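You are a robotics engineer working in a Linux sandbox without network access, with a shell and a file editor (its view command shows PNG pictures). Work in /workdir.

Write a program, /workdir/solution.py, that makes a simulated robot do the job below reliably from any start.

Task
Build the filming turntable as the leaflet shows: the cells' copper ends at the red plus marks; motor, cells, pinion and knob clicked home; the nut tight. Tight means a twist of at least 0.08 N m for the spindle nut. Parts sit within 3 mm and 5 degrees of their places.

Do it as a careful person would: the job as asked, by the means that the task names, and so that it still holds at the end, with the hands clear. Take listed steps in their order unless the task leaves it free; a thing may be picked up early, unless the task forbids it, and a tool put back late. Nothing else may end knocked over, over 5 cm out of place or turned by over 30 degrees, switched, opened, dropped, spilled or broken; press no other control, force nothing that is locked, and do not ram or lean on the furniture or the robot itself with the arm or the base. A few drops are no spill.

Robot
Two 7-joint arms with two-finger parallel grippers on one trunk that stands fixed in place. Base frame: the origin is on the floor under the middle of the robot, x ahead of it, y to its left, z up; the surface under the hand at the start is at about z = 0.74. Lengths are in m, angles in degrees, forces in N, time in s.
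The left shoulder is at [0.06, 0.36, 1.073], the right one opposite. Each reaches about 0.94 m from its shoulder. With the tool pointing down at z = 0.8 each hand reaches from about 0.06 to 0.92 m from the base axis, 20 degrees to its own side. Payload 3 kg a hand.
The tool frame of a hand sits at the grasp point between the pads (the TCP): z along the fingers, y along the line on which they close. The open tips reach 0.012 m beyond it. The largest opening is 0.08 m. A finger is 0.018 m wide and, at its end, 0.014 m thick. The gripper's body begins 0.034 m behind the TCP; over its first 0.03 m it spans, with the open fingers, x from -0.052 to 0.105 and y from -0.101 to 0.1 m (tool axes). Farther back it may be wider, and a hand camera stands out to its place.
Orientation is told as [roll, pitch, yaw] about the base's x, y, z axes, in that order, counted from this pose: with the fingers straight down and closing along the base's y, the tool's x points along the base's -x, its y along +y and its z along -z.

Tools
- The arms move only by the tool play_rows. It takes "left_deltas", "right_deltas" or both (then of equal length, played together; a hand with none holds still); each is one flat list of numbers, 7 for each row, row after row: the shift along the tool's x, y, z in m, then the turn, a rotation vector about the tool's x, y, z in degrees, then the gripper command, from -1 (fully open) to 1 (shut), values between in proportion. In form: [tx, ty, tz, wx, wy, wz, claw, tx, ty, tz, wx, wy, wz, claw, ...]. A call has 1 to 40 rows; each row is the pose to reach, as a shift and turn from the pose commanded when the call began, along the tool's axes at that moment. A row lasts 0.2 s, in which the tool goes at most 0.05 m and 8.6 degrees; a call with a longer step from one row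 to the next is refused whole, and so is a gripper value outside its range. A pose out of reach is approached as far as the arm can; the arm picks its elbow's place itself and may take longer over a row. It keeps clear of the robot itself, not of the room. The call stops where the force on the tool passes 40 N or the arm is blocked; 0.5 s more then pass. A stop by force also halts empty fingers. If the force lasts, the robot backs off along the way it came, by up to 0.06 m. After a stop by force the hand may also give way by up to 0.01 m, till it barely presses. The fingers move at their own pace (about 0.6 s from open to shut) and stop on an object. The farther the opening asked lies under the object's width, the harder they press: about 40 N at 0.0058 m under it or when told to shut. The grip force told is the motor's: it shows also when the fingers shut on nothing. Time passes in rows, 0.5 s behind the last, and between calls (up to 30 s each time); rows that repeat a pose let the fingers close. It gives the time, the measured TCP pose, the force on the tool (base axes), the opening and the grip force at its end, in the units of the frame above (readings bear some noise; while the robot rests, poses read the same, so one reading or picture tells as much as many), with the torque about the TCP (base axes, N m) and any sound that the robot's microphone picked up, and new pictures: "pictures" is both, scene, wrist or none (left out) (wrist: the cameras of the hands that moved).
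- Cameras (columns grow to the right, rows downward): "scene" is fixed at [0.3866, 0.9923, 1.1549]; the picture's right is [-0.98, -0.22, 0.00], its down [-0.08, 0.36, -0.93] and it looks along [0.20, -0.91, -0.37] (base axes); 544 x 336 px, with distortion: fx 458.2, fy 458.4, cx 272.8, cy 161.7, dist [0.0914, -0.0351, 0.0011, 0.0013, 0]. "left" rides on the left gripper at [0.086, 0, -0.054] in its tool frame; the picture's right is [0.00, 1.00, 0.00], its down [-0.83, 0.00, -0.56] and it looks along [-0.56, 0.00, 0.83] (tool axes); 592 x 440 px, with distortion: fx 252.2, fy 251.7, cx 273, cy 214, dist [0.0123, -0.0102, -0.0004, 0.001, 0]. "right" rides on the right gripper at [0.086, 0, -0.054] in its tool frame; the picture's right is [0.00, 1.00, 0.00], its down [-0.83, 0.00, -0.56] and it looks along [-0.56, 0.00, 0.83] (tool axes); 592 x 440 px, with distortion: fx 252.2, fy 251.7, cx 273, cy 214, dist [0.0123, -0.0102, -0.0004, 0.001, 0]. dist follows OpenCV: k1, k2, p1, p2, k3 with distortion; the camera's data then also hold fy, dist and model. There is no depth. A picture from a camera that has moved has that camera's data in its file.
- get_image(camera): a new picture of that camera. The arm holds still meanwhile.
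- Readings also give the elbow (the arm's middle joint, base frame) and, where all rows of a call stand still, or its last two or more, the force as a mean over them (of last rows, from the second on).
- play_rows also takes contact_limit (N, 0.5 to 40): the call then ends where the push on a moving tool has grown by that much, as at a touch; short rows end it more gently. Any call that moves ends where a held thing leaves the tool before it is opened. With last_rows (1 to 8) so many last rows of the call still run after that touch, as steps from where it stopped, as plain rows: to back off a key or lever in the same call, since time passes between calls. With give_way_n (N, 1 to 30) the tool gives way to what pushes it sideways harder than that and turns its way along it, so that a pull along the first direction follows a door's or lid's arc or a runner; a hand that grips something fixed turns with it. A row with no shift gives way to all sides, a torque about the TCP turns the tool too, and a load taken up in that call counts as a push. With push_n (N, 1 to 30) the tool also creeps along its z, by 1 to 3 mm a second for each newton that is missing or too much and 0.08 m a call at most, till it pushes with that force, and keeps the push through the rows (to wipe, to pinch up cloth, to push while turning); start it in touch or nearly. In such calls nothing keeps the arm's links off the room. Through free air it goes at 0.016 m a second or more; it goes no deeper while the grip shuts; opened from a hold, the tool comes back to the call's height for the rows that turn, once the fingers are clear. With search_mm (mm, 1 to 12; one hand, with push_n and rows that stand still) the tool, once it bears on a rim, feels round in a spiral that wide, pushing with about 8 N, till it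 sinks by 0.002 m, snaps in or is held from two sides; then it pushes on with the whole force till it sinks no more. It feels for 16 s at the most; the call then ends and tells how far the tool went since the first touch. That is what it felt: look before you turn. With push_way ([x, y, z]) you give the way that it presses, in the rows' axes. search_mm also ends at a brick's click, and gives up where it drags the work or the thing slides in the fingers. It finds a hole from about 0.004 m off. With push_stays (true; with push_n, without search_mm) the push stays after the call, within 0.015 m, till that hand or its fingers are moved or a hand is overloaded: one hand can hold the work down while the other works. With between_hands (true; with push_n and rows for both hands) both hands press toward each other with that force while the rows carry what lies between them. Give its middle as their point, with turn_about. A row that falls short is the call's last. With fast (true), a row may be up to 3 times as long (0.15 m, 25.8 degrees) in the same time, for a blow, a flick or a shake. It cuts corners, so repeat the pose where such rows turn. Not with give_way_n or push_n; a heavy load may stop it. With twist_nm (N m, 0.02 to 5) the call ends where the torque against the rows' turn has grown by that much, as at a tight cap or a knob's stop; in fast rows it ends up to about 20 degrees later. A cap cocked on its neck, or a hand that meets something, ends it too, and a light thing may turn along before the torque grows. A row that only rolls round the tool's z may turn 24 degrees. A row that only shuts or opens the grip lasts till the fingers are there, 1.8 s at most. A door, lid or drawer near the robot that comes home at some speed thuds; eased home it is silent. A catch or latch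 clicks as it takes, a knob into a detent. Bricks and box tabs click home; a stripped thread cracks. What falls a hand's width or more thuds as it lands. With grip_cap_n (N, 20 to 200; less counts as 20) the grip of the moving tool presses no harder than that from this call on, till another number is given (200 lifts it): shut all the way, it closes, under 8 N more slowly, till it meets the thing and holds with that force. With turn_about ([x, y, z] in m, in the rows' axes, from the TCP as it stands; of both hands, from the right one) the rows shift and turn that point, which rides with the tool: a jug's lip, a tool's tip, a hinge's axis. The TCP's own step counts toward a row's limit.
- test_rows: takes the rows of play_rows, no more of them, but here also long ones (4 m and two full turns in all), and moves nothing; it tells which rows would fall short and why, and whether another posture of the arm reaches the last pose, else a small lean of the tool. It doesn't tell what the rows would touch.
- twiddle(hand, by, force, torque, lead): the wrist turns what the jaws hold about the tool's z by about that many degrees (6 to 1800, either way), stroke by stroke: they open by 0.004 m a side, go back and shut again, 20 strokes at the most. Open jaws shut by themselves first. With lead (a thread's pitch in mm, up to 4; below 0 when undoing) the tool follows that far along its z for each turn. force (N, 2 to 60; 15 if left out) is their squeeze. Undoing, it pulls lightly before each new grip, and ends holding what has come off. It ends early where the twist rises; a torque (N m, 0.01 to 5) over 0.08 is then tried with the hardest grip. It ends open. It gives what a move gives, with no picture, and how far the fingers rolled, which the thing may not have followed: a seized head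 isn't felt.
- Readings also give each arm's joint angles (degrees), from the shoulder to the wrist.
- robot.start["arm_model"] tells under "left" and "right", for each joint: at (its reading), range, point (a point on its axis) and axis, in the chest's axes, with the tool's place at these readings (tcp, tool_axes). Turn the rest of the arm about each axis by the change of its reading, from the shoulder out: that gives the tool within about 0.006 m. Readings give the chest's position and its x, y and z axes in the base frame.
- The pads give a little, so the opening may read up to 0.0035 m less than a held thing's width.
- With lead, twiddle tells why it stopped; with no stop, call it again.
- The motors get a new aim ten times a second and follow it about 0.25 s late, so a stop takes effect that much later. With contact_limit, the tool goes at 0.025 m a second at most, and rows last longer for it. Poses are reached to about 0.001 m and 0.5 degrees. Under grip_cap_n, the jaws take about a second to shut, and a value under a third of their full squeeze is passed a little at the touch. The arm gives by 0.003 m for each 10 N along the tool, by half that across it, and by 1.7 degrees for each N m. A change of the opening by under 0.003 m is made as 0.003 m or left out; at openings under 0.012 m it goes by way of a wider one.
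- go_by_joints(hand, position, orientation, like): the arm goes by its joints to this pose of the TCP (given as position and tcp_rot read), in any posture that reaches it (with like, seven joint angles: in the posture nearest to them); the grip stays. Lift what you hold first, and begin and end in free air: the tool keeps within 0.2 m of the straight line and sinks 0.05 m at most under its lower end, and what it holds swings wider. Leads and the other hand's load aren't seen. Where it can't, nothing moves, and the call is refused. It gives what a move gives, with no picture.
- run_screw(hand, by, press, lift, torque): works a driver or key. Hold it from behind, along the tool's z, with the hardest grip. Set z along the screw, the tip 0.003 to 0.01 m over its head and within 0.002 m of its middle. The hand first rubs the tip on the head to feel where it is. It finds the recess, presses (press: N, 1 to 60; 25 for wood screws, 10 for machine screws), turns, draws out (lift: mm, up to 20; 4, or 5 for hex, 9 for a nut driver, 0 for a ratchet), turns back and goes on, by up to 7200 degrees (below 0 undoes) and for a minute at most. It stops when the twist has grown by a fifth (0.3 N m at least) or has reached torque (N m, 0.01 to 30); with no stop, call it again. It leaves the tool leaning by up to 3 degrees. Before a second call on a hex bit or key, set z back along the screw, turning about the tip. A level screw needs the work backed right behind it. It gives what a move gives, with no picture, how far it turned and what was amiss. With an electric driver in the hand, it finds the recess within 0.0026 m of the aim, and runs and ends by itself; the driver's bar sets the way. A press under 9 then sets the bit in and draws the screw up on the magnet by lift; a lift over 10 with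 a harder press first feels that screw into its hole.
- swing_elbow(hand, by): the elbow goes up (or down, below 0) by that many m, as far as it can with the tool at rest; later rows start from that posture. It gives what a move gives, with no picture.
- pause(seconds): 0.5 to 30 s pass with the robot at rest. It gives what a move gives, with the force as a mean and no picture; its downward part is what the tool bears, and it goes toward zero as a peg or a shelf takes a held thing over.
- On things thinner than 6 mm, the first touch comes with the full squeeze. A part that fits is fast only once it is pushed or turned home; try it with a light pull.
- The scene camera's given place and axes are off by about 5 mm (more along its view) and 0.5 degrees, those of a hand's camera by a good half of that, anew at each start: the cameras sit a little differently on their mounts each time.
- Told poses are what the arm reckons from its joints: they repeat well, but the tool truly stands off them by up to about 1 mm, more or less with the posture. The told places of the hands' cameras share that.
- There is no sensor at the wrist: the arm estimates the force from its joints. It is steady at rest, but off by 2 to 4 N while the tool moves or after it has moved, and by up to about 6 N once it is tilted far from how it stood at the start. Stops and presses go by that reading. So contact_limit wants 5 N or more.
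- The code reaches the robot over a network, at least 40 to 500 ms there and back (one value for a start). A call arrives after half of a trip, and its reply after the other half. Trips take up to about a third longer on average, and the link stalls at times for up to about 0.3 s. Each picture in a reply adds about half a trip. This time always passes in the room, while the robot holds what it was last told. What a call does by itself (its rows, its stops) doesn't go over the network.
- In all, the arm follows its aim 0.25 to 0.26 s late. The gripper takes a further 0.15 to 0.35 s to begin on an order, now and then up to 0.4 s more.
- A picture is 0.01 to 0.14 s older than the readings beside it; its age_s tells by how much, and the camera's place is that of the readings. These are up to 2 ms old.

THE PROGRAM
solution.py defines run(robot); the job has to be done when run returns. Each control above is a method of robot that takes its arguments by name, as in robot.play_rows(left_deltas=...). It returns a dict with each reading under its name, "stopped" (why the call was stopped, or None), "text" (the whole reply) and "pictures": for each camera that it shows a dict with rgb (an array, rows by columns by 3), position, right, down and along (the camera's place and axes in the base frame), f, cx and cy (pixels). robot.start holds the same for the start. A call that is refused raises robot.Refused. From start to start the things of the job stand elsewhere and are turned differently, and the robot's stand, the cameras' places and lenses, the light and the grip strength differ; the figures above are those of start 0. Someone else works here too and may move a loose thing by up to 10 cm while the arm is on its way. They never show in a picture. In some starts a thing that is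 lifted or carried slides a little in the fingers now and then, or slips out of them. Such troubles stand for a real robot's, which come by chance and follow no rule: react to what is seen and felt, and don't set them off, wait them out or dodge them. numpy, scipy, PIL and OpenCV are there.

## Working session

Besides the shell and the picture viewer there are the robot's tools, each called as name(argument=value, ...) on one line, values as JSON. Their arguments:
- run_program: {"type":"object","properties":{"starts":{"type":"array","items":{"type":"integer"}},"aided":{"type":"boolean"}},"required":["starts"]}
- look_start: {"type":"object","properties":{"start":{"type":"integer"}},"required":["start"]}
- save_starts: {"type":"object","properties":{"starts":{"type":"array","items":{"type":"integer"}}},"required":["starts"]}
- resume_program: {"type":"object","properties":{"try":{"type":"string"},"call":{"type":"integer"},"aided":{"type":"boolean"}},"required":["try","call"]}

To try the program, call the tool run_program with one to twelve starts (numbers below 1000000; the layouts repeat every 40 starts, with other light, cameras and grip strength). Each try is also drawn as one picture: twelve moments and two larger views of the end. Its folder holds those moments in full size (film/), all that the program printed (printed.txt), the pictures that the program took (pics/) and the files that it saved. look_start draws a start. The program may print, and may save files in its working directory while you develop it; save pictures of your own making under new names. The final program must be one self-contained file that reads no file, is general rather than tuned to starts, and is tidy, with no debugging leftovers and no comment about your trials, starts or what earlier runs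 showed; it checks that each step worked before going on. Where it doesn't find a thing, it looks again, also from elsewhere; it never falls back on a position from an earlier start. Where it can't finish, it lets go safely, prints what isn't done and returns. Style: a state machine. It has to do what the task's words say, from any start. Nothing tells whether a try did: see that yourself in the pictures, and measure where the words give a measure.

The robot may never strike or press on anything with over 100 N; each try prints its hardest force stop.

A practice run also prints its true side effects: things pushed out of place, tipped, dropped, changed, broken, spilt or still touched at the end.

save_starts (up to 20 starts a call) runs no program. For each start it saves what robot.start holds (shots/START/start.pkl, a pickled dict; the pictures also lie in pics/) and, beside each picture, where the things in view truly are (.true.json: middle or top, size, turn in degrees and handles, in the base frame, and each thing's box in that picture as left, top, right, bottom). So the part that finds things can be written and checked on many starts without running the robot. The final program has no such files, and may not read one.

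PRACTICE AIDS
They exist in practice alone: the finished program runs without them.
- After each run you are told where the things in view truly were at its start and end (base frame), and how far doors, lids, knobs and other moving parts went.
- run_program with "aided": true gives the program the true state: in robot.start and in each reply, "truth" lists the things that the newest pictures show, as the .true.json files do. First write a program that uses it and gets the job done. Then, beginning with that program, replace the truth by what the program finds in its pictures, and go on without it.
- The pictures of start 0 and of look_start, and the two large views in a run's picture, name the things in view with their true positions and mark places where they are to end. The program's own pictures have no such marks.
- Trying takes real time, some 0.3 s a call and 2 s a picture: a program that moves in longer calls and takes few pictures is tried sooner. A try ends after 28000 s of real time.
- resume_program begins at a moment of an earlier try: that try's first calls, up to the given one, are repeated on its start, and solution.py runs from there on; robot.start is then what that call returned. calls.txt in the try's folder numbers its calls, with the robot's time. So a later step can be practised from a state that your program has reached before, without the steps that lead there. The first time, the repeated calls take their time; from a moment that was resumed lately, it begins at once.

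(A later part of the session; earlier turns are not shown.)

```bash
cd /workdir; mkdir -p dev tmp; cat > dev/tab.py <<'E'
import json,glob,pickle
import numpy as np
for s in range(40):
    T={}
    things=[]
    for c in ('scene','left','right'):
        for t in json.load(open(f'shots/{s}/pics/000_{c}.true.json'))['things']:
            k=(t['name'],tuple(t['centre']))
            if k not in T: T[k]=t
    d=pickle.load(open(f'shots/{s}/start.pkl','rb'))
    print('==',s,d['left_position'],d['right_position'],d['chest position'],np.round(d['pictures']['scene']['position'],2), d['pictures']['left']['f'], d['pictures']['left']['rgb'].shape)
    if s<8:
      for k,t in sorted(T.items()): print('   ',t['name'],t['centre'],t['size'],t['yaw'],t['tilt'],t['foot_top_z'])
    else:
      for k,t in sorted(T.items()):
        if 'housing' in k[0] or 'board' in k[0]: print('   ',t['name'],t['centre'],t['size'],t['yaw'],t['tilt'],t['foot_top_z'])
E
python3 dev/tab.py
```

```text
== 0 [0.6469, 0.2587, 1.0105] [0.5165, -0.1676, 1.0663] [-0.0001, 0.0, 1.0731] [0.39 0.99 1.15] 252.2 (440, 592, 3)
    black platter [0.741, 0.424, 0.763] [0.184, 0.184, 0.016] -105.0 0 [0.755, 0.771]
    blue kit board [0.705, 0.095, 0.753] [0.8, 0.33, 0.027] -90.0 0 [0.74, 0.767]
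    brass pinion [0.67, -0.055, 0.759] [0.017, 0.016, 0.009] -90.0 0 [0.755, 0.764]
    display plinth [0.804, -0.086, 0.764] [0.056, 0.056, 0.032] -52.0 0 [0.748, 0.78]
    gear motor [0.623, -0.044, 0.761] [0.027, 0.027, 0.026] 158.0 0 [0.748, 0.774]
    green cell [0.522, 0.332, 0.752] [0.048, 0.014, 0.014] -176.0 11 [0.74, 0.763]
    green cell [0.645, 0.26, 0.759] [0.048, 0.014, 0.014] -90.0 4 [0.751, 0.767]
    large gear [0.775, -0.239, 0.755] [0.059, 0.059, 0.014] 156.0 0 [0.748, 0.762]
    orange roller [0.754, 0.226, 0.756] [0.022, 0.016, 0.016] -141.0 0 [0.748, 0.764]
    orange roller [0.798, 0.186, 0.756] [0.022, 0.016, 0.016] 147.0 0 [0.748, 0.764]
    orange roller [0.835, 0.084, 0.756] [0.022, 0.016, 0.016] -89.0 0 [0.748, 0.764]
    small gear [0.499, -0.08, 0.746] [0.027, 0.026, 0.012] -61.0 0 [0.74, 0.752]
    speed knob [0.618, -0.295, 0.756] [0.022, 0.022, 0.016] -97.0 0 [0.748, 0.764]
    spindle nut [0.684, -0.312, 0.751] [0.026, 0.025, 0.013] -20.0 39 [0.735, 0.766]
    turntable housing [0.657, 0.095, 0.78] [0.18, 0.216, 0.065] -90.0 0 [0.748, 0.813]
    turntable leaflet [0.975, 0.095, 0.873] [0.42, 0.193, 0.265] -90.0 0 [0.74, 1.005]
== 1 [0.5346, 0.2353, 1.0887] [0.6346, -0.226, 1.0591] [-0.0001, 0.0001, 1.073] [0.1  0.68 1.43] 252.2 (440, 592, 3)
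    black platter [0.812, 0.428, 0.76] [0.184, 0.184, 0.016] 97.0 4 [0.745, 0.775]
    blue kit board [0.705, 0.095, 0.753] [0.8, 0.33, 0.027] -90.0 0 [0.74, 0.767]
    brass pinion [0.67, -0.055, 0.759] [0.017, 0.016, 0.009] -90.0 0 [0.755, 0.764]
    display plinth [0.779, -0.115, 0.764] [0.056, 0.056, 0.032] 96.0 0 [0.748, 0.78]
    gear motor [0.608, -0.081, 0.761] [0.027, 0.027, 0.026] 136.0 0 [0.748, 0.774]
    green cell [0.589, 0.228, 0.755] [0.048, 0.014, 0.014] 2.0 0 [0.748, 0.762]
    green cell [0.645, 0.26, 0.759] [0.048, 0.014, 0.014] -90.0 4 [0.751, 0.767]
    large gear [0.68, -0.13, 0.762] [0.059, 0.059, 0.014] -90.0 0 [0.755, 0.769]
    orange roller [0.715, 0.291, 0.756] [0.022, 0.016, 0.016] -104.0 0 [0.748, 0.764]
    orange roller [0.805, 0.282, 0.756] [0.022, 0.016, 0.016] -52.0 0 [0.748, 0.764]
    orange roller [0.821, 0.054, 0.756] [0.022, 0.016, 0.016] -176.0 0 [0.748, 0.764]
    small gear [0.544, -0.158, 0.754] [0.027, 0.026, 0.012] 116.0 0 [0.748, 0.76]
    speed knob [0.623, -0.281, 0.756] [0.022, 0.022, 0.016] -8.0 0 [0.748, 0.764]
    spindle nut [0.727, -0.235, 0.754] [0.026, 0.025, 0.013] 25.0 0 [0.748, 0.761]
    turntable housing [0.657, 0.095, 0.78] [0.18, 0.216, 0.065] -90.0 0 [0.748, 0.813]
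== 2 [0.6837, 0.1273, 1.0804] [0.5038, -0.2848, 1.0462] [0.0001, -0.0001, 1.0732] [0.21 0.75 1.45] 252.2 (440, 592, 3)
    black platter [0.732, 0.383, 0.758] [0.184, 0.184, 0.016] -59.0 7 [0.736, 0.781]
    blue kit board [0.705, -0.005, 0.753] [0.8, 0.33, 0.027] -90.0 0 [0.74, 0.767]
    brass pinion [0.67, -0.155, 0.759] [0.017, 0.016, 0.009] -90.0 0 [0.755, 0.764]
    display plinth [0.752, -0.145, 0.764] [0.056, 0.056, 0.032] 98.0 0 [0.748, 0.78]
    gear motor [0.463, -0.16, 0.753] [0.027, 0.027, 0.026] -36.0 0 [0.74, 0.766]
    green cell [0.563, 0.178, 0.755] [0.048, 0.014, 0.014] -32.0 0 [0.748, 0.762]
    green cell [0.645, 0.16, 0.759] [0.048, 0.014, 0.014] -90.0 4 [0.751, 0.767]
    large gear [0.797, -0.293, 0.755] [0.059, 0.059, 0.014] -39.0 0 [0.748, 0.762]
    orange roller [0.783, 0.145, 0.756] [0.022, 0.016, 0.016] -55.0 0 [0.748, 0.764]
    orange roller [0.826, 0.068, 0.756] [0.022, 0.016, 0.016] -124.0 0 [0.748, 0.764]
    orange roller [0.831, -0.071, 0.756] [0.022, 0.016, 0.016] 34.0 0 [0.748, 0.764]
    small gear [0.519, -0.205, 0.746] [0.027, 0.026, 0.012] 0.0 0 [0.74, 0.752]
    speed knob [0.633, -0.402, 0.756] [0.022, 0.022, 0.016] 60.0 0 [0.748, 0.764]
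    spindle nut [0.722, -0.376, 0.754] [0.026, 0.025, 0.013] -135.0 0 [0.748, 0.761]
    turntable housing [0.657, -0.005, 0.78] [0.18, 0.216, 0.065] -90.0 0 [0.748, 0.813]
    turntable leaflet [0.975, -0.005, 0.873] [0.42, 0.193, 0.265] -90.0 0 [0.74, 1.005]
== 3 [0.5622, 0.2048, 1.0209] [0.6509, -0.2357, 1.075] [0.0, 0.0001, 1.073] [0.03 1.03 1.55] 252.2 (440, 592, 3)
    black platter [0.794, 0.404, 0.761] [0.184, 0.184, 0.016] -120.0 4 [0.745, 0.778]
    blue kit board [0.705, 0.045, 0.753] [0.8, 0.33, 0.027] -90.0 0 [0.74, 0.767]
    brass pinion [0.67, -0.105, 0.759] [0.017, 0.016, 0.009] -90.0 0 [0.755, 0.764]
    display plinth [0.829, -0.117, 0.764] [0.056, 0.056, 0.032] -17.0 0 [0.748, 0.78]
    gear motor [0.433, -0.18, 0.753] [0.027, 0.027, 0.026] -120.0 0 [0.74, 0.766]
    green cell [0.559, 0.281, 0.755] [0.048, 0.014, 0.014] -4.0 9 [0.747, 0.763]
    green cell [0.645, 0.21, 0.759] [0.048, 0.014, 0.014] -90.0 4 [0.751, 0.767]
    large gear [0.77, -0.28, 0.755] [0.059, 0.059, 0.014] 29.0 0 [0.748, 0.762]
    orange roller [0.682, 0.199, 0.756] [0.022, 0.016, 0.016] -28.0 0 [0.748, 0.764]
    orange roller [0.776, 0.248, 0.756] [0.022, 0.016, 0.016] 160.0 0 [0.748, 0.764]
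    orange roller [0.819, 0.042, 0.756] [0.022, 0.016, 0.016] -61.0 0 [0.748, 0.764]
    small gear [0.595, -0.209, 0.754] [0.027, 0.026, 0.012] 85.0 0 [0.748, 0.76]
    speed knob [0.562, -0.274, 0.756] [0.022, 0.022, 0.016] -5.0 0 [0.748, 0.764]
    spindle nut [0.673, -0.344, 0.754] [0.026, 0.025, 0.013] -131.0 0 [0.748, 0.761]
    turntable housing [0.657, 0.045, 0.78] [0.18, 0.216, 0.065] -90.0 0 [0.748, 0.813]
== 4 [0.5046, 0.1214, 1.0423] [0.612, -0.309, 1.0191] [-0.0, -0.0002, 1.0731] [0.46 0.13 1.82] 252.2 (440, 592, 3)
    black platter [0.735, 0.383, 0.763] [0.184, 0.184, 0.016] -164.0 0 [0.755, 0.771]
    blue kit board [0.705, 0.045, 0.753] [0.8, 0.33, 0.027] -90.0 0 [0.74, 0.767]
    brass pinion [0.67, -0.105, 0.759] [0.017, 0.016, 0.009] -90.0 0 [0.755, 0.764]
    display plinth [0.821, -0.157, 0.764] [0.056, 0.056, 0.032] -19.0 0 [0.748, 0.78]
    gear motor [0.586, -0.089, 0.761] [0.027, 0.027, 0.026] 2.0 0 [0.748, 0.774]
    green cell [0.512, 0.235, 0.747] [0.048, 0.014, 0.014] 35.0 0 [0.74, 0.754]
    green cell [0.645, 0.21, 0.759] [0.048, 0.014, 0.014] -90.0 4 [0.751, 0.767]
    large gear [0.687, -0.215, 0.759] [0.059, 0.059, 0.014] 38.0 8 [0.746, 0.771]
    orange roller [0.68, 0.192, 0.756] [0.022, 0.016, 0.016] -69.0 0 [0.748, 0.764]
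    orange roller [0.772, 0.163, 0.756] [0.022, 0.016, 0.016] 41.0 0 [0.748, 0.764]
    orange roller [0.806, 0.055, 0.756] [0.022, 0.016, 0.016] 45.0 0 [0.748, 0.764]
    small gear [0.583, -0.179, 0.754] [0.027, 0.026, 0.012] -135.0 0 [0.748, 0.76]
    speed knob [0.543, -0.288, 0.756] [0.022, 0.022, 0.016] 165.0 0 [0.748, 0.764]
    spindle nut [0.725, -0.299, 0.754] [0.026, 0.025, 0.013] 70.0 0 [0.748, 0.761]
    turntable housing [0.657, 0.045, 0.78] [0.18, 0.216, 0.065] -90.0 0 [0.748, 0.813]
== 5 [0.5713, 0.2298, 0.997] [0.5238, -0.1633, 1.036] [0.0, -0.0, 1.0731] [0.14 1.02 1.19] 252.2 (440, 592, 3)
    black platter [0.64, 0.475, 0.759] [0.184, 0.184, 0.016] 44.0 7 [0.735, 0.783]
    blue kit board [0.655, 0.095, 0.753] [0.8, 0.33, 0.027] -90.0 0 [0.74, 0.767]
    brass pinion [0.62, -0.055, 0.759] [0.017, 0.016, 0.009] -90.0 0 [0.755, 0.764]
    display plinth [0.75, -0.077, 0.764] [0.056, 0.056, 0.032] 171.0 0 [0.748, 0.78]
    gear motor [0.544, -0.103, 0.761] [0.027, 0.027, 0.026] -167.0 0 [0.748, 0.774]
    green cell [0.564, 0.281, 0.755] [0.048, 0.014, 0.014] -99.0 0 [0.748, 0.762]
    green cell [0.595, 0.26, 0.759] [0.048, 0.014, 0.014] -90.0 4 [0.751, 0.767]
    large gear [0.737, -0.23, 0.755] [0.059, 0.059, 0.014] -82.0 0 [0.748, 0.762]
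    orange roller [0.721, 0.213, 0.756] [0.022, 0.016, 0.016] -145.0 0 [0.748, 0.764]
    orange roller [0.765, 0.085, 0.756] [0.022, 0.016, 0.016] -103.0 0 [0.748, 0.764]
    orange roller [0.781, 0.141, 0.756] [0.022, 0.016, 0.016] -48.0 0 [0.748, 0.764]
    small gear [0.476, -0.119, 0.75] [0.027, 0.026, 0.012] 140.0 18 [0.738, 0.761]
    speed knob [0.511, -0.258, 0.756] [0.022, 0.022, 0.016] 28.0 0 [0.748, 0.764]
    spindle nut [0.612, -0.112, 0.754] [0.026, 0.025, 0.013] -98.0 0 [0.748, 0.761]
    turntable housing [0.607, 0.095, 0.78] [0.18, 0.216, 0.065] -90.0 0 [0.748, 0.813]
    turntable leaflet [0.925, 0.095, 0.873] [0.42, 0.193, 0.265] -90.0 0 [0.74, 1.005]
== 6 [0.4064, 0.0568, 1.0936] [0.4684, -0.3711, 1.0613] [-0.0001, 0.0, 1.0729] [0.1  0.61 1.42] 252.2 (440, 592, 3)
    black platter [0.71, 0.3, 0.762] [0.184, 0.184, 0.016] 92.0 8 [0.742, 0.783]
    blue kit board [0.655, -0.055, 0.753] [0.8, 0.33, 0.027] -90.0 0 [0.74, 0.767]
    brass pinion [0.62, -0.205, 0.759] [0.017, 0.016, 0.009] -90.0 0 [0.755, 0.764]
    display plinth [0.756, -0.258, 0.764] [0.056, 0.056, 0.032] 127.0 0 [0.748, 0.78]
    gear motor [0.433, -0.172, 0.753] [0.027, 0.027, 0.026] -9.0 0 [0.74, 0.766]
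    green cell [0.524, 0.197, 0.755] [0.048, 0.014, 0.014] 111.0 9 [0.747, 0.763]
    green cell [0.58, 0.18, 0.755] [0.048, 0.014, 0.014] -127.0 9 [0.747, 0.763]
    large gear [0.661, -0.43, 0.755] [0.059, 0.059, 0.014] -97.0 0 [0.748, 0.762]
    orange roller [0.767, -0.072, 0.756] [0.022, 0.016, 0.016] 156.0 0 [0.748, 0.764]
    orange roller [0.786, -0.012, 0.756] [0.022, 0.016, 0.016] -62.0 0 [0.748, 0.764]
    orange roller [0.795, 0.152, 0.756] [0.022, 0.016, 0.016] 136.0 0 [0.748, 0.764]
    small gear [0.527, -0.209, 0.754] [0.027, 0.026, 0.012] -84.0 0 [0.748, 0.76]
    speed knob [0.569, -0.4, 0.756] [0.022, 0.022, 0.016] 11.0 0 [0.748, 0.764]
    spindle nut [0.645, -0.358, 0.754] [0.026, 0.025, 0.013] -176.0 0 [0.748, 0.761]
    turntable housing [0.607, -0.055, 0.78] [0.18, 0.216, 0.065] -90.0 0 [0.748, 0.813]
== 7 [0.6246, 0.1959, 0.9906] [0.5143, -0.3887, 1.0266] [0.0001, 0.0, 1.0729] [ 0.31 -0.03  1.87] 252.2 (440, 592, 3)
    black platter [0.665, 0.373, 0.759] [0.184, 0.184, 0.016] -166.0 7 [0.738, 0.781]
    blue kit board [0.655, -0.005, 0.753] [0.8, 0.33, 0.027] -90.0 0 [0.74, 0.767]
    brass pinion [0.62, -0.155, 0.759] [0.017, 0.016, 0.009] -90.0 0 [0.755, 0.764]
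    display plinth [0.722, -0.181, 0.764] [0.056, 0.056, 0.032] 22.0 0 [0.748, 0.78]
    gear motor [0.479, 0.149, 0.757] [0.027, 0.027, 0.026] -65.0 25 [0.738, 0.777]
    green cell [0.504, 0.206, 0.755] [0.048, 0.014, 0.014] -67.0 9 [0.747, 0.763]
    green cell [0.603, 0.165, 0.755] [0.048, 0.014, 0.014] -179.0 27 [0.745, 0.765]
    large gear [0.68, -0.377, 0.755] [0.059, 0.059, 0.014] -145.0 0 [0.748, 0.762]
    orange roller [0.756, 0.08, 0.756] [0.022, 0.016, 0.016] 14.0 0 [0.748, 0.764]
    orange roller [0.758, 0.04, 0.756] [0.022, 0.016, 0.016] -109.0 0 [0.748, 0.764]
    orange roller [0.764, -0.107, 0.756] [0.022, 0.016, 0.016] -89.0 0 [0.748, 0.764]
    small gear [0.466, -0.254, 0.746] [0.027, 0.026, 0.012] 139.0 0 [0.74, 0.752]
    speed knob [0.479, -0.35, 0.752] [0.022, 0.022, 0.016] 85.0 25 [0.74, 0.764]
    spindle nut [0.692, -0.277, 0.754] [0.026, 0.025, 0.013] -133.0 0 [0.748, 0.761]
    turntable housing [0.607, -0.005, 0.78] [0.18, 0.216, 0.065] -90.0 0 [0.748, 0.813]
    turntable leaflet [0.928, 0.01, 0.873] [0.42, 0.193, 0.265] -89.0 0 [0.74, 1.005]
== 8 [0.519, 0.1303, 1.0581] [0.5122, -0.3457, 1.028] [-0.0001, -0.0, 1.0729] [0.03 0.88 1.68] 252.2 (440, 592, 3)
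    blue kit board [0.655, -0.005, 0.753] [0.8, 0.33, 0.027] -90.0 0 [0.74, 0.767]
    turntable housing [0.607, -0.005, 0.78] [0.18, 0.216, 0.065] -90.0 0 [0.748, 0.813]
== 9 [0.4816, 0.061, 1.0191] [0.5379, -0.3851, 1.0047] [-0.0001, -0.0, 1.0731] [0.25 0.9  1.75] 252.2 (440, 592, 3)
    blue kit board [0.705, -0.055, 0.753] [0.8, 0.33, 0.027] -90.0 0 [0.74, 0.767]
    turntable housing [0.657, -0.055, 0.78] [0.18, 0.216, 0.065] -90.0 0 [0.748, 0.813]
== 10 [0.6414, 0.2725, 1.0698] [0.5109, -0.1455, 1.0845] [0.0002, 0.0001, 1.073] [ 0.43 -0.06  1.81] 252.2 (440, 592, 3)
    blue kit board [0.705, 0.045, 0.753] [0.8, 0.33, 0.027] -90.0 0 [0.74, 0.767]
    turntable housing [0.657, 0.045, 0.78] [0.18, 0.216, 0.065] -90.0 0 [0.748, 0.813]
== 11 [0.543, 0.1879, 1.0122] [0.5467, -0.3389, 1.0405] [0.0, -0.0002, 1.0732] [ 0.44 -0.    1.85] 252.2 (440, 592, 3)
    blue kit board [0.705, -0.055, 0.753] [0.8, 0.33, 0.027] -90.0 0 [0.74, 0.767]
    turntable housing [0.657, -0.055, 0.78] [0.18, 0.216, 0.065] -90.0 0 [0.748, 0.813]
== 12 [0.6524, 0.17, 1.0754] [0.6331, -0.2629, 1.0148] [0.0, 0.0, 1.0729] [0.19 1.18 1.56] 252.2 (440, 592, 3)
    blue kit board [0.655, 0.045, 0.753] [0.8, 0.33, 0.027] -90.0 0 [0.74, 0.767]
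    turntable housing [0.607, 0.045, 0.78] [0.18, 0.216, 0.065] -90.0 0 [0.748, 0.813]
== 13 [0.5683, 0.209, 1.0615] [0.5726, -0.2766, 1.0933] [0.0001, -0.0, 1.0731] [0.24 0.97 1.22] 252.2 (440, 592, 3)
    blue kit board [0.655, 0.095, 0.753] [0.8, 0.33, 0.027] -90.0 0 [0.74, 0.767]
    turntable housing [0.607, 0.095, 0.78] [0.18, 0.216, 0.065] -90.0 0 [0.748, 0.813]
== 14 [0.6111, 0.2211, 0.9983] [0.5725, -0.3241, 1.083] [-0.0001, -0.0, 1.0729] [ 0.3  -0.    1.81] 252.2 (440, 592, 3)
    blue kit board [0.655, -0.005, 0.753] [0.8, 0.33, 0.027] -90.0 0 [0.74, 0.767]
    turntable housing [0.607, -0.005, 0.78] [0.18, 0.216, 0.065] -90.0 0 [0.748, 0.813]
== 15 [0.4825, 0.1999, 1.0304] [0.5744, -0.3648, 0.9935] [0.0001, 0.0002, 1.0731] [0.15 1.02 1.57] 252.2 (440, 592, 3)
    blue kit board [0.655, -0.005, 0.753] [0.8, 0.33, 0.027] -90.0 0 [0.74, 0.767]
    turntable housing [0.607, -0.005, 0.78] [0.18, 0.216, 0.065] -90.0 0 [0.748, 0.813]
== 16 [0.5899, 0.179, 1.0649] [0.4967, -0.2475, 1.065] [0.0001, -0.0, 1.073] [0.14 0.68 1.44] 252.2 (440, 592, 3)
    blue kit board [0.655, 0.045, 0.753] [0.8, 0.33, 0.027] -90.0 0 [0.74, 0.767]
    turntable housing [0.607, 0.045, 0.78] [0.18, 0.216, 0.065] -90.0 0 [0.748, 0.813]
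== 17 [0.6446, 0.2631, 1.0127] [0.4967, -0.2524, 1.0493] [-0.0001, -0.0, 1.0731] [ 0.44 -0.21  1.82] 252.2 (440, 592, 3)
    blue kit board [0.705, -0.005, 0.753] [0.8, 0.33, 0.027] -90.0 0 [0.74, 0.767]
    turntable housing [0.657, -0.005, 0.78] [0.18, 0.216, 0.065] -90.0 0 [0.748, 0.813]
== 18 [0.645, 0.2533, 1.0213] [0.5237, -0.1506, 1.0117] [-0.0001, -0.0, 1.073] [0.04 1.15 1.54] 252.2 (440, 592, 3)
    blue kit board [0.655, 0.095, 0.753] [0.8, 0.33, 0.027] -90.0 0 [0.74, 0.767]
    turntable housing [0.607, 0.095, 0.78] [0.18, 0.216, 0.065] -90.0 0 [0.748, 0.813]
== 19 [0.6429, 0.2143, 1.0516] [0.4864, -0.3168, 1.0272] [0.0001, -0.0, 1.0731] [0.27 0.02 1.87] 252.2 (440, 592, 3)
    blue kit board [0.655, 0.045, 0.753] [0.8, 0.33, 0.027] -90.0 0 [0.74, 0.767]
    turntable housing [0.607, 0.045, 0.78] [0.18, 0.216, 0.065] -90.0 0 [0.748, 0.813]
== 20 [0.6112, 0.1469, 1.0524] [0.5164, -0.315, 1.0085] [0.0001, -0.0, 1.073] [0.24 0.88 1.17] 252.2 (440, 592, 3)
    blue kit board [0.705, -0.005, 0.753] [0.8, 0.33, 0.027] -90.0 0 [0.74, 0.767]
    turntable housing [0.657, -0.005, 0.78] [0.18, 0.216, 0.065] -90.0 0 [0.748, 0.813]
== 21 [0.6834, 0.1279, 1.0287] [0.4969, -0.2394, 1.019] [0.0, -0.0, 1.073] [ 0.35 -0.1   1.82] 252.2 (440, 592, 3)
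    blue kit board [0.655, -0.005, 0.753] [0.8, 0.33, 0.027] -90.0 0 [0.74, 0.767]
    turntable housing [0.607, -0.005, 0.78] [0.18, 0.216, 0.065] -90.0 0 [0.748, 0.813]
== 22 [0.585, 0.1813, 0.9934] [0.503, -0.263, 1.058] [0.0, -0.0, 1.0731] [0.05 1.03 1.68] 252.2 (440, 592, 3)
    blue kit board [0.705, -0.005, 0.753] [0.8, 0.33, 0.027] -90.0 0 [0.74, 0.767]
    turntable housing [0.657, -0.005, 0.78] [0.18, 0.216, 0.065] -90.0 0 [0.748, 0.813]
== 23 [0.5998, 0.1294, 1.0394] [0.4977, -0.2347, 1.0751] [0.0001, -0.0, 1.0729] [0.02 0.7  1.43] 252.2 (440, 592, 3)
    blue kit board [0.705, -0.005, 0.753] [0.8, 0.33, 0.027] -90.0 0 [0.74, 0.767]
    turntable housing [0.657, -0.005, 0.78] [0.18, 0.216, 0.065] -90.0 0 [0.748, 0.813]
== 24 [0.5278, 0.1288, 1.0538] [0.5085, -0.3226, 1.0121] [-0.0001, 0.0001, 1.0729] [ 0.42 -0.13  1.81] 252.2 (440, 592, 3)
    blue kit board [0.705, -0.005, 0.753] [0.8, 0.33, 0.027] -90.0 0 [0.74, 0.767]
    turntable housing [0.657, -0.005, 0.78] [0.18, 0.216, 0.065] -90.0 0 [0.748, 0.813]
== 25 [0.5108, 0.1532, 1.0066] [0.491, -0.2191, 1.0004] [0.0, -0.0001, 1.073] [-0.11  1.    1.6 ] 252.2 (440, 592, 3)
    blue kit board [0.655, 0.045, 0.753] [0.8, 0.33, 0.027] -90.0 0 [0.74, 0.767]
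    turntable housing [0.607, 0.045, 0.78] [0.18, 0.216, 0.065] -90.0 0 [0.748, 0.813]
== 26 [0.47, 0.2484, 1.0052] [0.6152, -0.2163, 1.0547] [-0.0, 0.0001, 1.073] [0.37 0.36 1.81] 252.2 (440, 592, 3)
    blue kit board [0.655, 0.095, 0.753] [0.8, 0.33, 0.027] -90.0 0 [0.74, 0.767]
    turntable housing [0.607, 0.095, 0.78] [0.18, 0.216, 0.065] -90.0 0 [0.748, 0.813]
== 27 [0.6038, 0.3229, 1.0034] [0.5136, -0.1607, 1.0095] [-0.0001, 0.0001, 1.0731] [0.25 0.42 2.1 ] 252.2 (440, 592, 3)
    blue kit board [0.655, 0.095, 0.753] [0.8, 0.33, 0.027] -90.0 0 [0.74, 0.767]
    turntable housing [0.607, 0.095, 0.78] [0.18, 0.216, 0.065] -90.0 0 [0.748, 0.813]
== 28 [0.4496, 0.2556, 1.0189] [0.5541, -0.1781, 1.0264] [-0.0, 0.0003, 1.073] [0.36 0.39 1.83] 252.2 (440, 592, 3)
    blue kit board [0.705, 0.045, 0.753] [0.8, 0.33, 0.027] -90.0 0 [0.74, 0.767]
    turntable housing [0.657, 0.045, 0.78] [0.18, 0.216, 0.065] -90.0 0 [0.748, 0.813]
== 29 [0.5645, 0.2053, 1.0005] [0.5776, -0.2341, 1.0303] [-0.0001, -0.0, 1.0731] [0.16 0.74 1.47] 252.2 (440, 592, 3)
    blue kit board [0.705, 0.095, 0.753] [0.8, 0.33, 0.027] -90.0 0 [0.74, 0.767]
    turntable housing [0.657, 0.095, 0.78] [0.18, 0.216, 0.065] -90.0 0 [0.748, 0.813]
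== 30 [0.5453, 0.1923, 1.0467] [0.5048, -0.2686, 1.0542] [0.0001, -0.0001, 1.0731] [0.38 0.03 1.87] 252.2 (440, 592, 3)
    blue kit board [0.655, 0.045, 0.753] [0.8, 0.33, 0.027] -90.0 0 [0.74, 0.767]
    turntable housing [0.607, 0.045, 0.78] [0.18, 0.216, 0.065] -90.0 0 [0.748, 0.813]
== 31 [0.5444, 0.2425, 1.0761] [0.6085, -0.2197, 1.0688] [-0.0, -0.0001, 1.073] [0.41 0.86 1.5 ] 252.2 (440, 592, 3)
    blue kit board [0.705, 0.095, 0.753] [0.8, 0.33, 0.027] -90.0 0 [0.74, 0.767]
    turntable housing [0.657, 0.095, 0.78] [0.18, 0.216, 0.065] -90.0 0 [0.748, 0.813]
== 32 [0.5016, 0.1796, 1.0105] [0.5312, -0.231, 1.0704] [-0.0001, -0.0, 1.073] [0.35 0.37 1.78] 252.2 (440, 592, 3)
    blue kit board [0.655, 0.045, 0.753] [0.8, 0.33, 0.027] -90.0 0 [0.74, 0.767]
    turntable housing [0.607, 0.045, 0.78] [0.18, 0.216, 0.065] -90.0 0 [0.748, 0.813]
== 33 [0.5696, 0.3302, 1.0779] [0.5195, -0.1419, 1.0105] [-0.0001, -0.0001, 1.0731] [0.3  1.07 1.71] 252.2 (440, 592, 3)
    blue kit board [0.705, 0.095, 0.753] [0.8, 0.33, 0.027] -90.0 0 [0.74, 0.767]
    turntable housing [0.657, 0.095, 0.78] [0.18, 0.216, 0.065] -90.0 0 [0.748, 0.813]
== 34 [0.4993, 0.2954, 1.0861] [0.4817, -0.2268, 1.0164] [0.0001, 0.0001, 1.0731] [0.2  1.09 1.76] 252.2 (440, 592, 3)
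    blue kit board [0.705, 0.095, 0.753] [0.8, 0.33, 0.027] -90.0 0 [0.74, 0.767]
    turntable housing [0.657, 0.095, 0.78] [0.18, 0.216, 0.065] -90.0 0 [0.748, 0.813]
== 35 [0.6525, 0.2436, 1.0059] [0.4961, -0.1967, 1.0189] [-0.0002, -0.0002, 1.0731] [0.28 0.02 1.8 ] 252.2 (440, 592, 3)
    blue kit board [0.655, 0.095, 0.753] [0.8, 0.33, 0.027] -90.0 0 [0.74, 0.767]
    turntable housing [0.607, 0.095, 0.78] [0.18, 0.216, 0.065] -90.0 0 [0.748, 0.813]
== 36 [0.5998, 0.1719, 1.0408] [0.6039, -0.2707, 1.0069] [0.0002, 0.0002, 1.073] [0.04 0.64 1.53] 252.2 (440, 592, 3)
    blue kit board [0.655, 0.045, 0.753] [0.8, 0.33, 0.027] -90.0 0 [0.74, 0.767]
    turntable housing [0.607, 0.045, 0.78] [0.18, 0.216, 0.065] -90.0 0 [0.748, 0.813]
== 37 [0.6022, 0.2963, 1.0707] [0.6165, -0.2776, 1.0048] [-0.0, -0.0003, 1.0731] [0.45 0.03 1.81] 252.2 (440, 592, 3)
    blue kit board [0.755, 0.045, 0.753] [0.8, 0.33, 0.027] -90.0 0 [0.74, 0.767]
    turntable housing [0.707, 0.045, 0.78] [0.18, 0.216, 0.065] -90.0 0 [0.748, 0.813]
== 38 [0.588, 0.2527, 1.0969] [0.5126, -0.2306, 1.0501] [0.0, -0.0, 1.0729] [0.14 0.65 1.48] 252.2 (440, 592, 3)
    blue kit board [0.655, 0.045, 0.753] [0.8, 0.33, 0.027] -90.0 0 [0.74, 0.767]
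    turntable housing [0.607, 0.045, 0.78] [0.18, 0.216, 0.065] -90.0 0 [0.748, 0.813]
== 39 [0.6522, 0.1747, 1.0725] [0.5798, -0.3368, 1.099] [-0.0001, 0.0001, 1.073] [0.32 0.93 1.62] 252.2 (440, 592, 3)
    blue kit board [0.755, -0.055, 0.753] [0.8, 0.33, 0.027] -90.0 0 [0.74, 0.767]
    turntable housing [0.707, -0.055, 0.78] [0.18, 0.216, 0.065] -90.0 0 [0.748, 0.813]
```

```bash
cd /workdir; python3 -c "
from PIL import Image
for k in range(0,2):
    W=Image.new('RGB',(544*3,336*4))
    for i in range(12):
        W.paste(Image.open(f'shots/{k*12+i}/pics/000_scene.png'),((i%3)*544,(i//3)*336))
    W.save(f'tmp/scenes{k}.png')
"
```

```text
(no output)
```

View /workdir/tmp/scenes0.png

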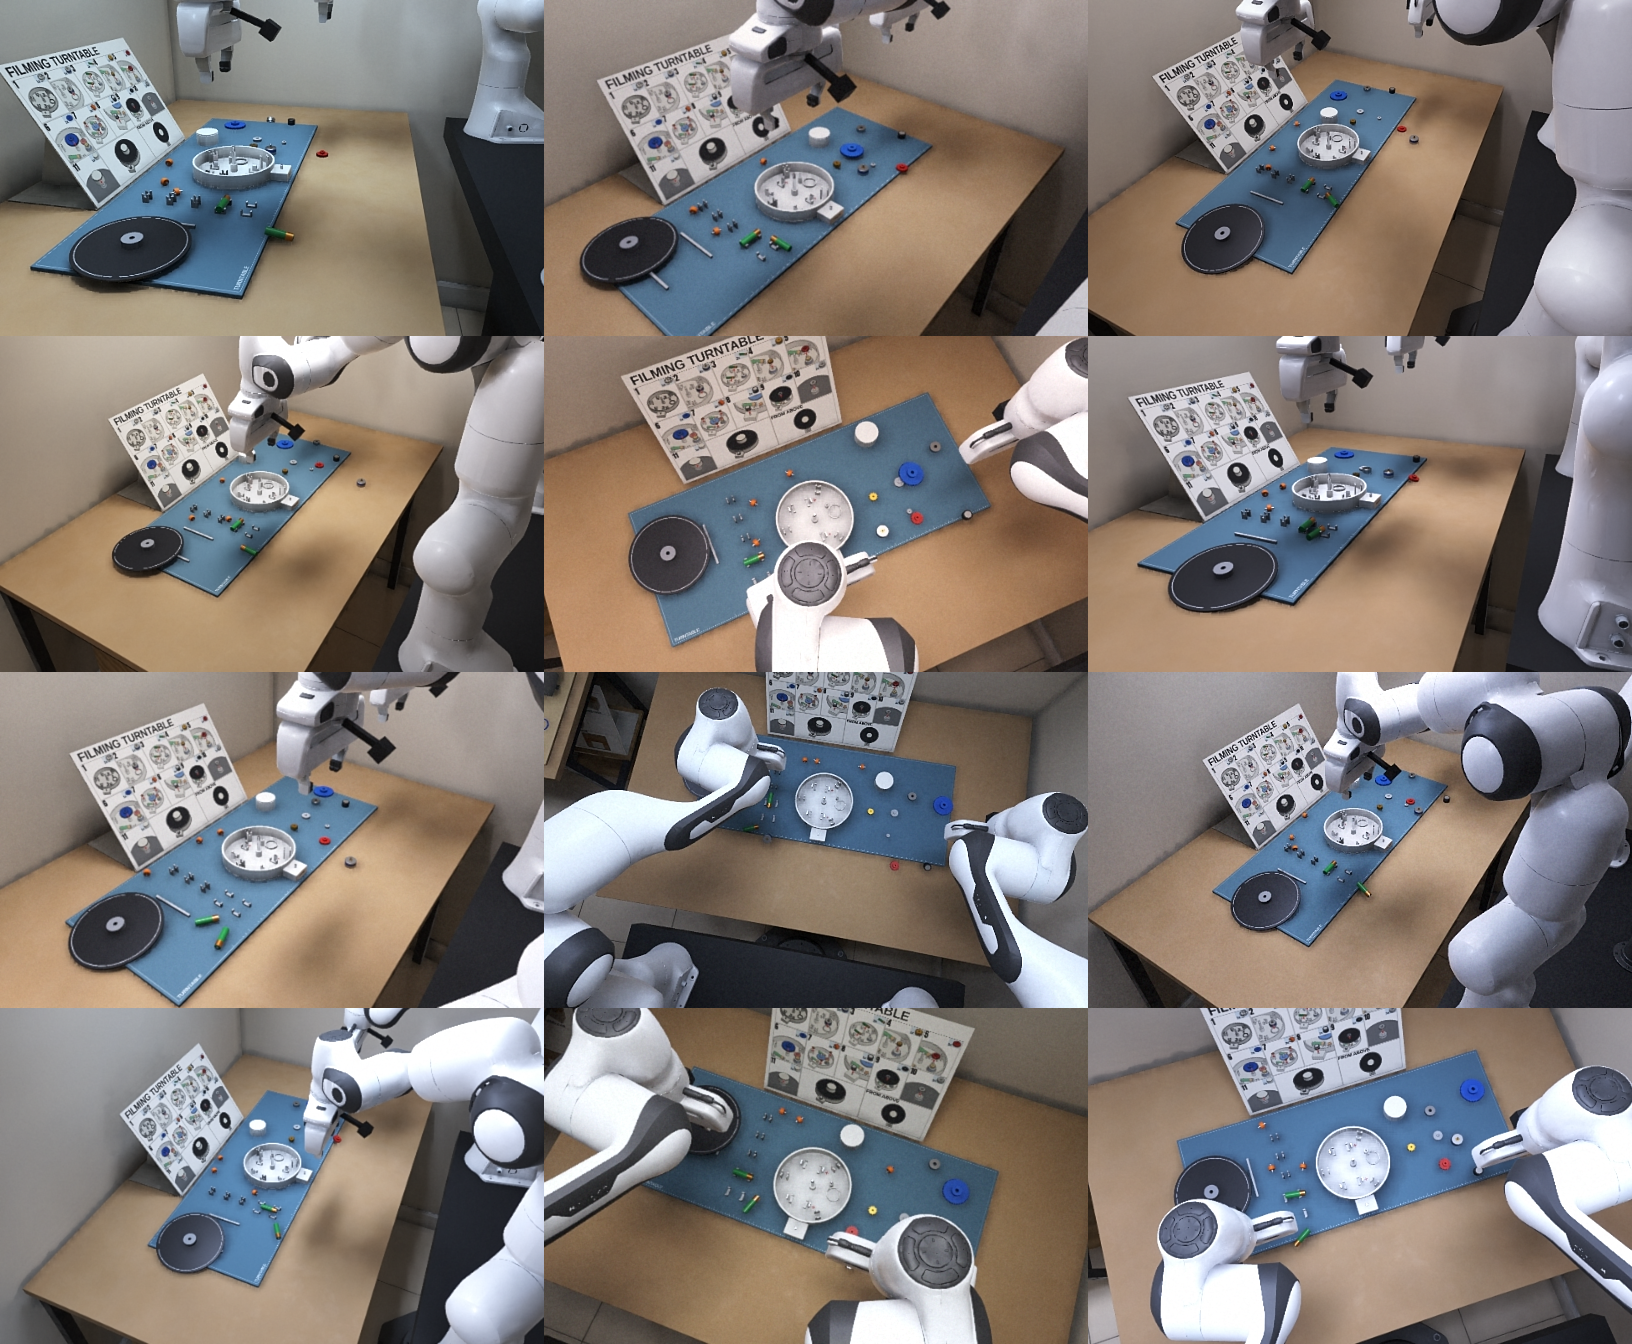

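```bash
cd /workdir; cat > dev/lib0.py <<'E'
import numpy as np, cv2, os, pickle
from scipy.spatial.transform import Rotation as Rot
R0 = np.diag([-1.0, 1.0, -1.0])
def rpy(r, p, y):
    return Rot.from_euler('xyz', [r, p, y], degrees=True).as_matrix() @ R0
class Arm:
    def __init__(s, robot, side):
        s.robot, s.side = robot, side
        s.r = robot.start
        s.p = np.array(s.r[side+'_position'], float); s.R = rpy(*s.r[side+'_tcp_rot']); s.g = -1
    def meas(s):
        return np.array(s.r[s.side+'_position'], float), rpy(*s.r[s.side+'_tcp_rot'])
    def go(s, p=None, R=None, g=None, step=0.04, hold=1, **kw):
        p = s.p if p is None else np.array(p, float); R = s.R if R is None else R
        g = s.g if g is None else g
        rv = Rot.from_matrix(s.R.T @ R).as_rotvec(degrees=True); d = s.R.T @ (p - s.p)
        n = max(1, int(np.ceil(max(np.linalg.norm(d)/step, np.linalg.norm(rv)/8))))
        rows = []
        for i in list(range(1, n+1)) + [n]*hold:
            rows += list(d*i/n) + list(rv*i/n) + [g]
        s.r = s.robot.play_rows(**{s.side+'_deltas': [float(x) for x in rows]}, **kw)
        s.p, s.R, s.g = p, R, g
        mp, mR = s.meas()
        if s.r['stopped']:
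            print('STOP', s.r['stopped']); s.p, s.R = mp, mR
        print(s.side, 'go', np.round(p,4), 'err', np.round((mp-p)*1000,1), np.round(Rot.from_matrix(R.T@mR).as_rotvec(degrees=True),1), 't', s.r['time_s'])
        return s.r
E
cat dev/lib0.py > solution.py; cat >> solution.py <<'E'
def run(robot):
    print(os.getcwd(), os.listdir('.'), [a for a in dir(robot) if not a.startswith('_')])
    L = Arm(robot, 'left'); Rr = Arm(robot, 'right')
    Rr.go([0.45, -0.45, 1.05])
    n = np.array([-0.81, 0, 0.585]); up = np.array([0.585, 0, 0.81])
    c = np.array([0.975, 0.095, 0.873])
    R = rpy(0, -20, 0)
    def view(pt, d, R=R):
        along = R @ np.array([-0.56, 0, 0.83])
        cam = pt - along*d
        r = L.go(cam - R @ np.array([0.086, 0, -0.054]), R, pictures='wrist', hold=2)
        return r
    r = view(c - up*0.03, 0.30)
    print(r['text'])
    for u in (0.04, -0.05):
        for y in (0.14, 0.05, -0.05, -0.14):
            view(c + up*u + np.array([0, y, 0]), 0.165)
    view(c, 0.3)
    h = np.array([0.675, 0.095, 0.76])
    for yaw in (0, -45, -90, 45, 90):
        view(h, 0.19, rpy(0, 0, yaw))
    view(h, 0.25, rpy(0, 0, 0))
    view(h, 0.2, rpy(0, 34, 0))
E
```

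```text
(no output)
```

run_program(starts=[0])

```text
start 0: the program ran to its end; ended at 39 s after 18 calls; force stops 0; side effects: none; picture: runs/004_start0/film.png
truly, at the start (base frame, m): small gear middle [0.499, -0.08, 0.746], turned -61.0 degrees; large gear middle [0.775, -0.239, 0.755], turned 156.0 degrees; orange roller middle [0.835, 0.084, 0.756], turned -89.0 degrees; orange roller middle [0.754, 0.226, 0.756], turned -141.0 degrees; orange roller middle [0.798, 0.186, 0.756], turned 147.0 degrees; black platter middle [0.741, 0.424, 0.763], turned -105.0 degrees; display plinth middle [0.804, -0.086, 0.764], turned -52.0 degrees; gear motor middle [0.623, -0.044, 0.761], turned 158.0 degrees; green cell middle [0.522, 0.332, 0.752], turned -176.0 degrees; green cell middle [0.645, 0.26, 0.759], turned -90.0 degrees; brass pinion middle [0.67, -0.055, 0.759], turned -90.0 degrees; speed knob middle [0.618, -0.295, 0.756], turned -97.0 degrees; spindle nut middle [0.684, -0.312, 0.751], turned -20.0 degrees; turntable housing middle [0.657, 0.095, 0.78], turned -90.0 degrees; blue kit board middle [0.705, 0.095, 0.753], turned -90.0 degrees; turntable leaflet middle [0.975, 0.095, 0.873], turned -90.0 degrees
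truly, at the end (base frame, m): small gear middle [0.499, -0.08, 0.746], turned -61.0 degrees; large gear middle [0.775, -0.239, 0.755], turned 156.0 degrees; orange roller middle [0.835, 0.084, 0.756], turned -89.0 degrees; orange roller middle [0.754, 0.226, 0.756], turned -141.0 degrees; orange roller middle [0.798, 0.186, 0.756], turned 147.0 degrees; black platter middle [0.741, 0.424, 0.763], turned -105.0 degrees; display plinth middle [0.804, -0.086, 0.764], turned -52.0 degrees; gear motor middle [0.623, -0.044, 0.761], turned 158.0 degrees; green cell middle [0.522, 0.332, 0.752], turned -176.0 degrees; green cell middle [0.645, 0.26, 0.759], turned -90.0 degrees; brass pinion middle [0.67, -0.055, 0.759], turned -90.0 degrees; speed knob middle [0.618, -0.295, 0.756], turned -97.0 degrees; spindle nut middle [0.684, -0.312, 0.751], turned -20.0 degrees; turntable housing middle [0.657, 0.095, 0.78], turned -90.0 degrees; blue kit board middle [0.705, 0.095, 0.753], turned -90.0 degrees; turntable leaflet middle [0.975, 0.095, 0.873], turned -90.0 degrees
/workdir/runs/004_start0 ['.link', 'solution.py', 'printed.txt', 'pics'] ['Refused', 'start']
right go [ 0.45 -0.45  1.05] err [-0.9  0.6 -0.3] [ 0.   0.1 -0.3] t 2.4
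left go [0.8137 0.095  1.0039] err [-0.1 -0.4  0.2] [ 0.2  0.2 -0. ] t 4.6
time_s: 4.6
left_position: [0.8136, 0.0946, 1.0041]
left_tcp_rot: [-0.2, -19.8, 0.0]
left_ft_force: [1.2, 1.6, 2.2]
left_mean force: [1.71, 0.6, 1.28]
left_torque: [-0.06, 0.11, -0.05]
left_gripper_width: 0.08
left_grasp_force: 0.1
left_joint angles: [18.4, 40.3, 2.8, 74.9, -11.6, 46.6, 26.9]
left_elbow: [0.3121, 0.2721, 1.261]
right_position: [0.4499, -0.4497, 1.0502]
right_tcp_rot: [-0.3, 0.0, -0.1]
right_ft_force: [-2.6, 1.0, 1.1]
right_mean force: [-2.53, 2.5, 1.04]
right_torque: [-0.08, -0.41, 0.01]
right_gripper_width: 0.08
right_grasp_force: 0.1
right_joint angles: [1.6, -25.2, -13.8, 147.1, -7.2, 57.7, -7.0]
right_elbow: [-0.002, -0.3808, 1.393]
left joints allow a turn about the tool's z of: [250.0, -110.0]
chest position: [-0.0001, 0.0, 1.0731]
chest axes: [[1.0, 0.0, 0.0], [0.0, 1.0, 0.0], [0.0, 0.0, 1.0]]
left go [0.964  0.235  0.9812] err [-55.  -50.3   7.6] [ 0.  -0.   0.1] t 6.3
left go [0.964  0.145  0.9812] err [-57.4  30.2   7.3] [-0.1 -0.   0.1] t 7.2
left go [0.964  0.045  0.9812] err [-59.2 120.    7.3] [-0.1 -0.1  0.1] t 8.1
left go [ 0.964  -0.045   0.9812] err [-61.5 199.9   8.2] [ 0.  -0.3  0.1] t 9.1
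left go [0.9114 0.235  0.9083] err [-61.1 200.1   7.1] [ 0.  -0.2  0.1] t 12.1
left go [0.9114 0.145  0.9083] err [-61.1 199.7   6.8] [ 0.  -0.2  0.1] t 13.9
left go [0.9114 0.045  0.9083] err [-61.3 199.4   7.3] [ 0.  -0.2  0.1] t 15.6
left go [ 0.9114 -0.045   0.9083] err [-61.4 199.9   7.1] [ 0.  -0.2  0.1] t 17.3
left go [0.8313 0.095  1.0282] err [-62.1 199.8   6.8] [ 0.  -0.2  0.1] t 19.5
left go [0.6546 0.095  0.8637] err [-60.6 200.1   6.1] [ 0.1 -0.4  0. ] t 22.0
left go [0.6606 0.1094 0.8637] err [-60.9 199.7   5.9] [ 0.1 -0.3 -0.1] t 24.3
left go [0.675  0.1154 0.8637] err [-61.3 199.6   6. ] [-0.4 -0.1 -0. ] t 26.5
left go [0.6606 0.0806 0.8637] err [-61.  199.7   6.3] [ 0.2 -0.4  0.2] t 31.0
left go [0.675  0.0746 0.8637] err [-60.8 199.9   6.2] [ 0.2  0.1 -0. ] t 33.3
left go [0.621  0.095  0.9135] err [-61.3 200.1   5.9] [ 0.2 -0.3  0. ] t 36.8
left go [0.7161 0.095  0.8674] err [-60.8 199.8   6.1] [ 0.1 -0.1  0.3] t 38.8
```

```bash
cd /workdir; ls runs/004_start0 runs/004_start0/pics; cat runs/004_start0/calls.txt | cut -c1-250 | head -8; python3 -c "
from PIL import Image
W=Image.new('RGB',(592*2,440*2))
for i,k in enumerate([2,3,6,7]):
    import glob
    f=sorted(glob.glob('runs/004_start0/pics/*_left.png'))
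    W.paste(Image.open(f[k-1]),((i%2)*592,(i//2)*440))
W.resize((1776,1320),Image.LANCZOS).save('tmp/a.png')
"
```

```text
runs/004_start0:
calls.txt
film
film.png
pics
printed.txt
solution.py

runs/004_start0/pics:
000_left.json
000_left.png
000_right.json
000_right.png
000_scene.json
000_scene.png
002_left.json
002_left.png
003_left.json
003_left.png
005_left.json
005_left.png
006_left.json
006_left.png
007_left.json
007_left.png
008_left.json
008_left.png
010_left.json
010_left.png
011_left.json
011_left.png
012_left.json
012_left.png
014_left.json
014_left.png
015_left.json
015_left.png
016_left.json
016_left.png
018_left.json
018_left.png
019_left.json
019_left.png
021_left.json
021_left.png
022_left.json
022_left.png
024_left.json
024_left.png
1 2.4 s play_rows
2 4.6 s play_rows
3 6.3 s play_rows
4 7.2 s play_rows
5 8.1 s play_rows
6 9.1 s play_rows
7 12.1 s play_rows
8 13.9 s play_rows
```

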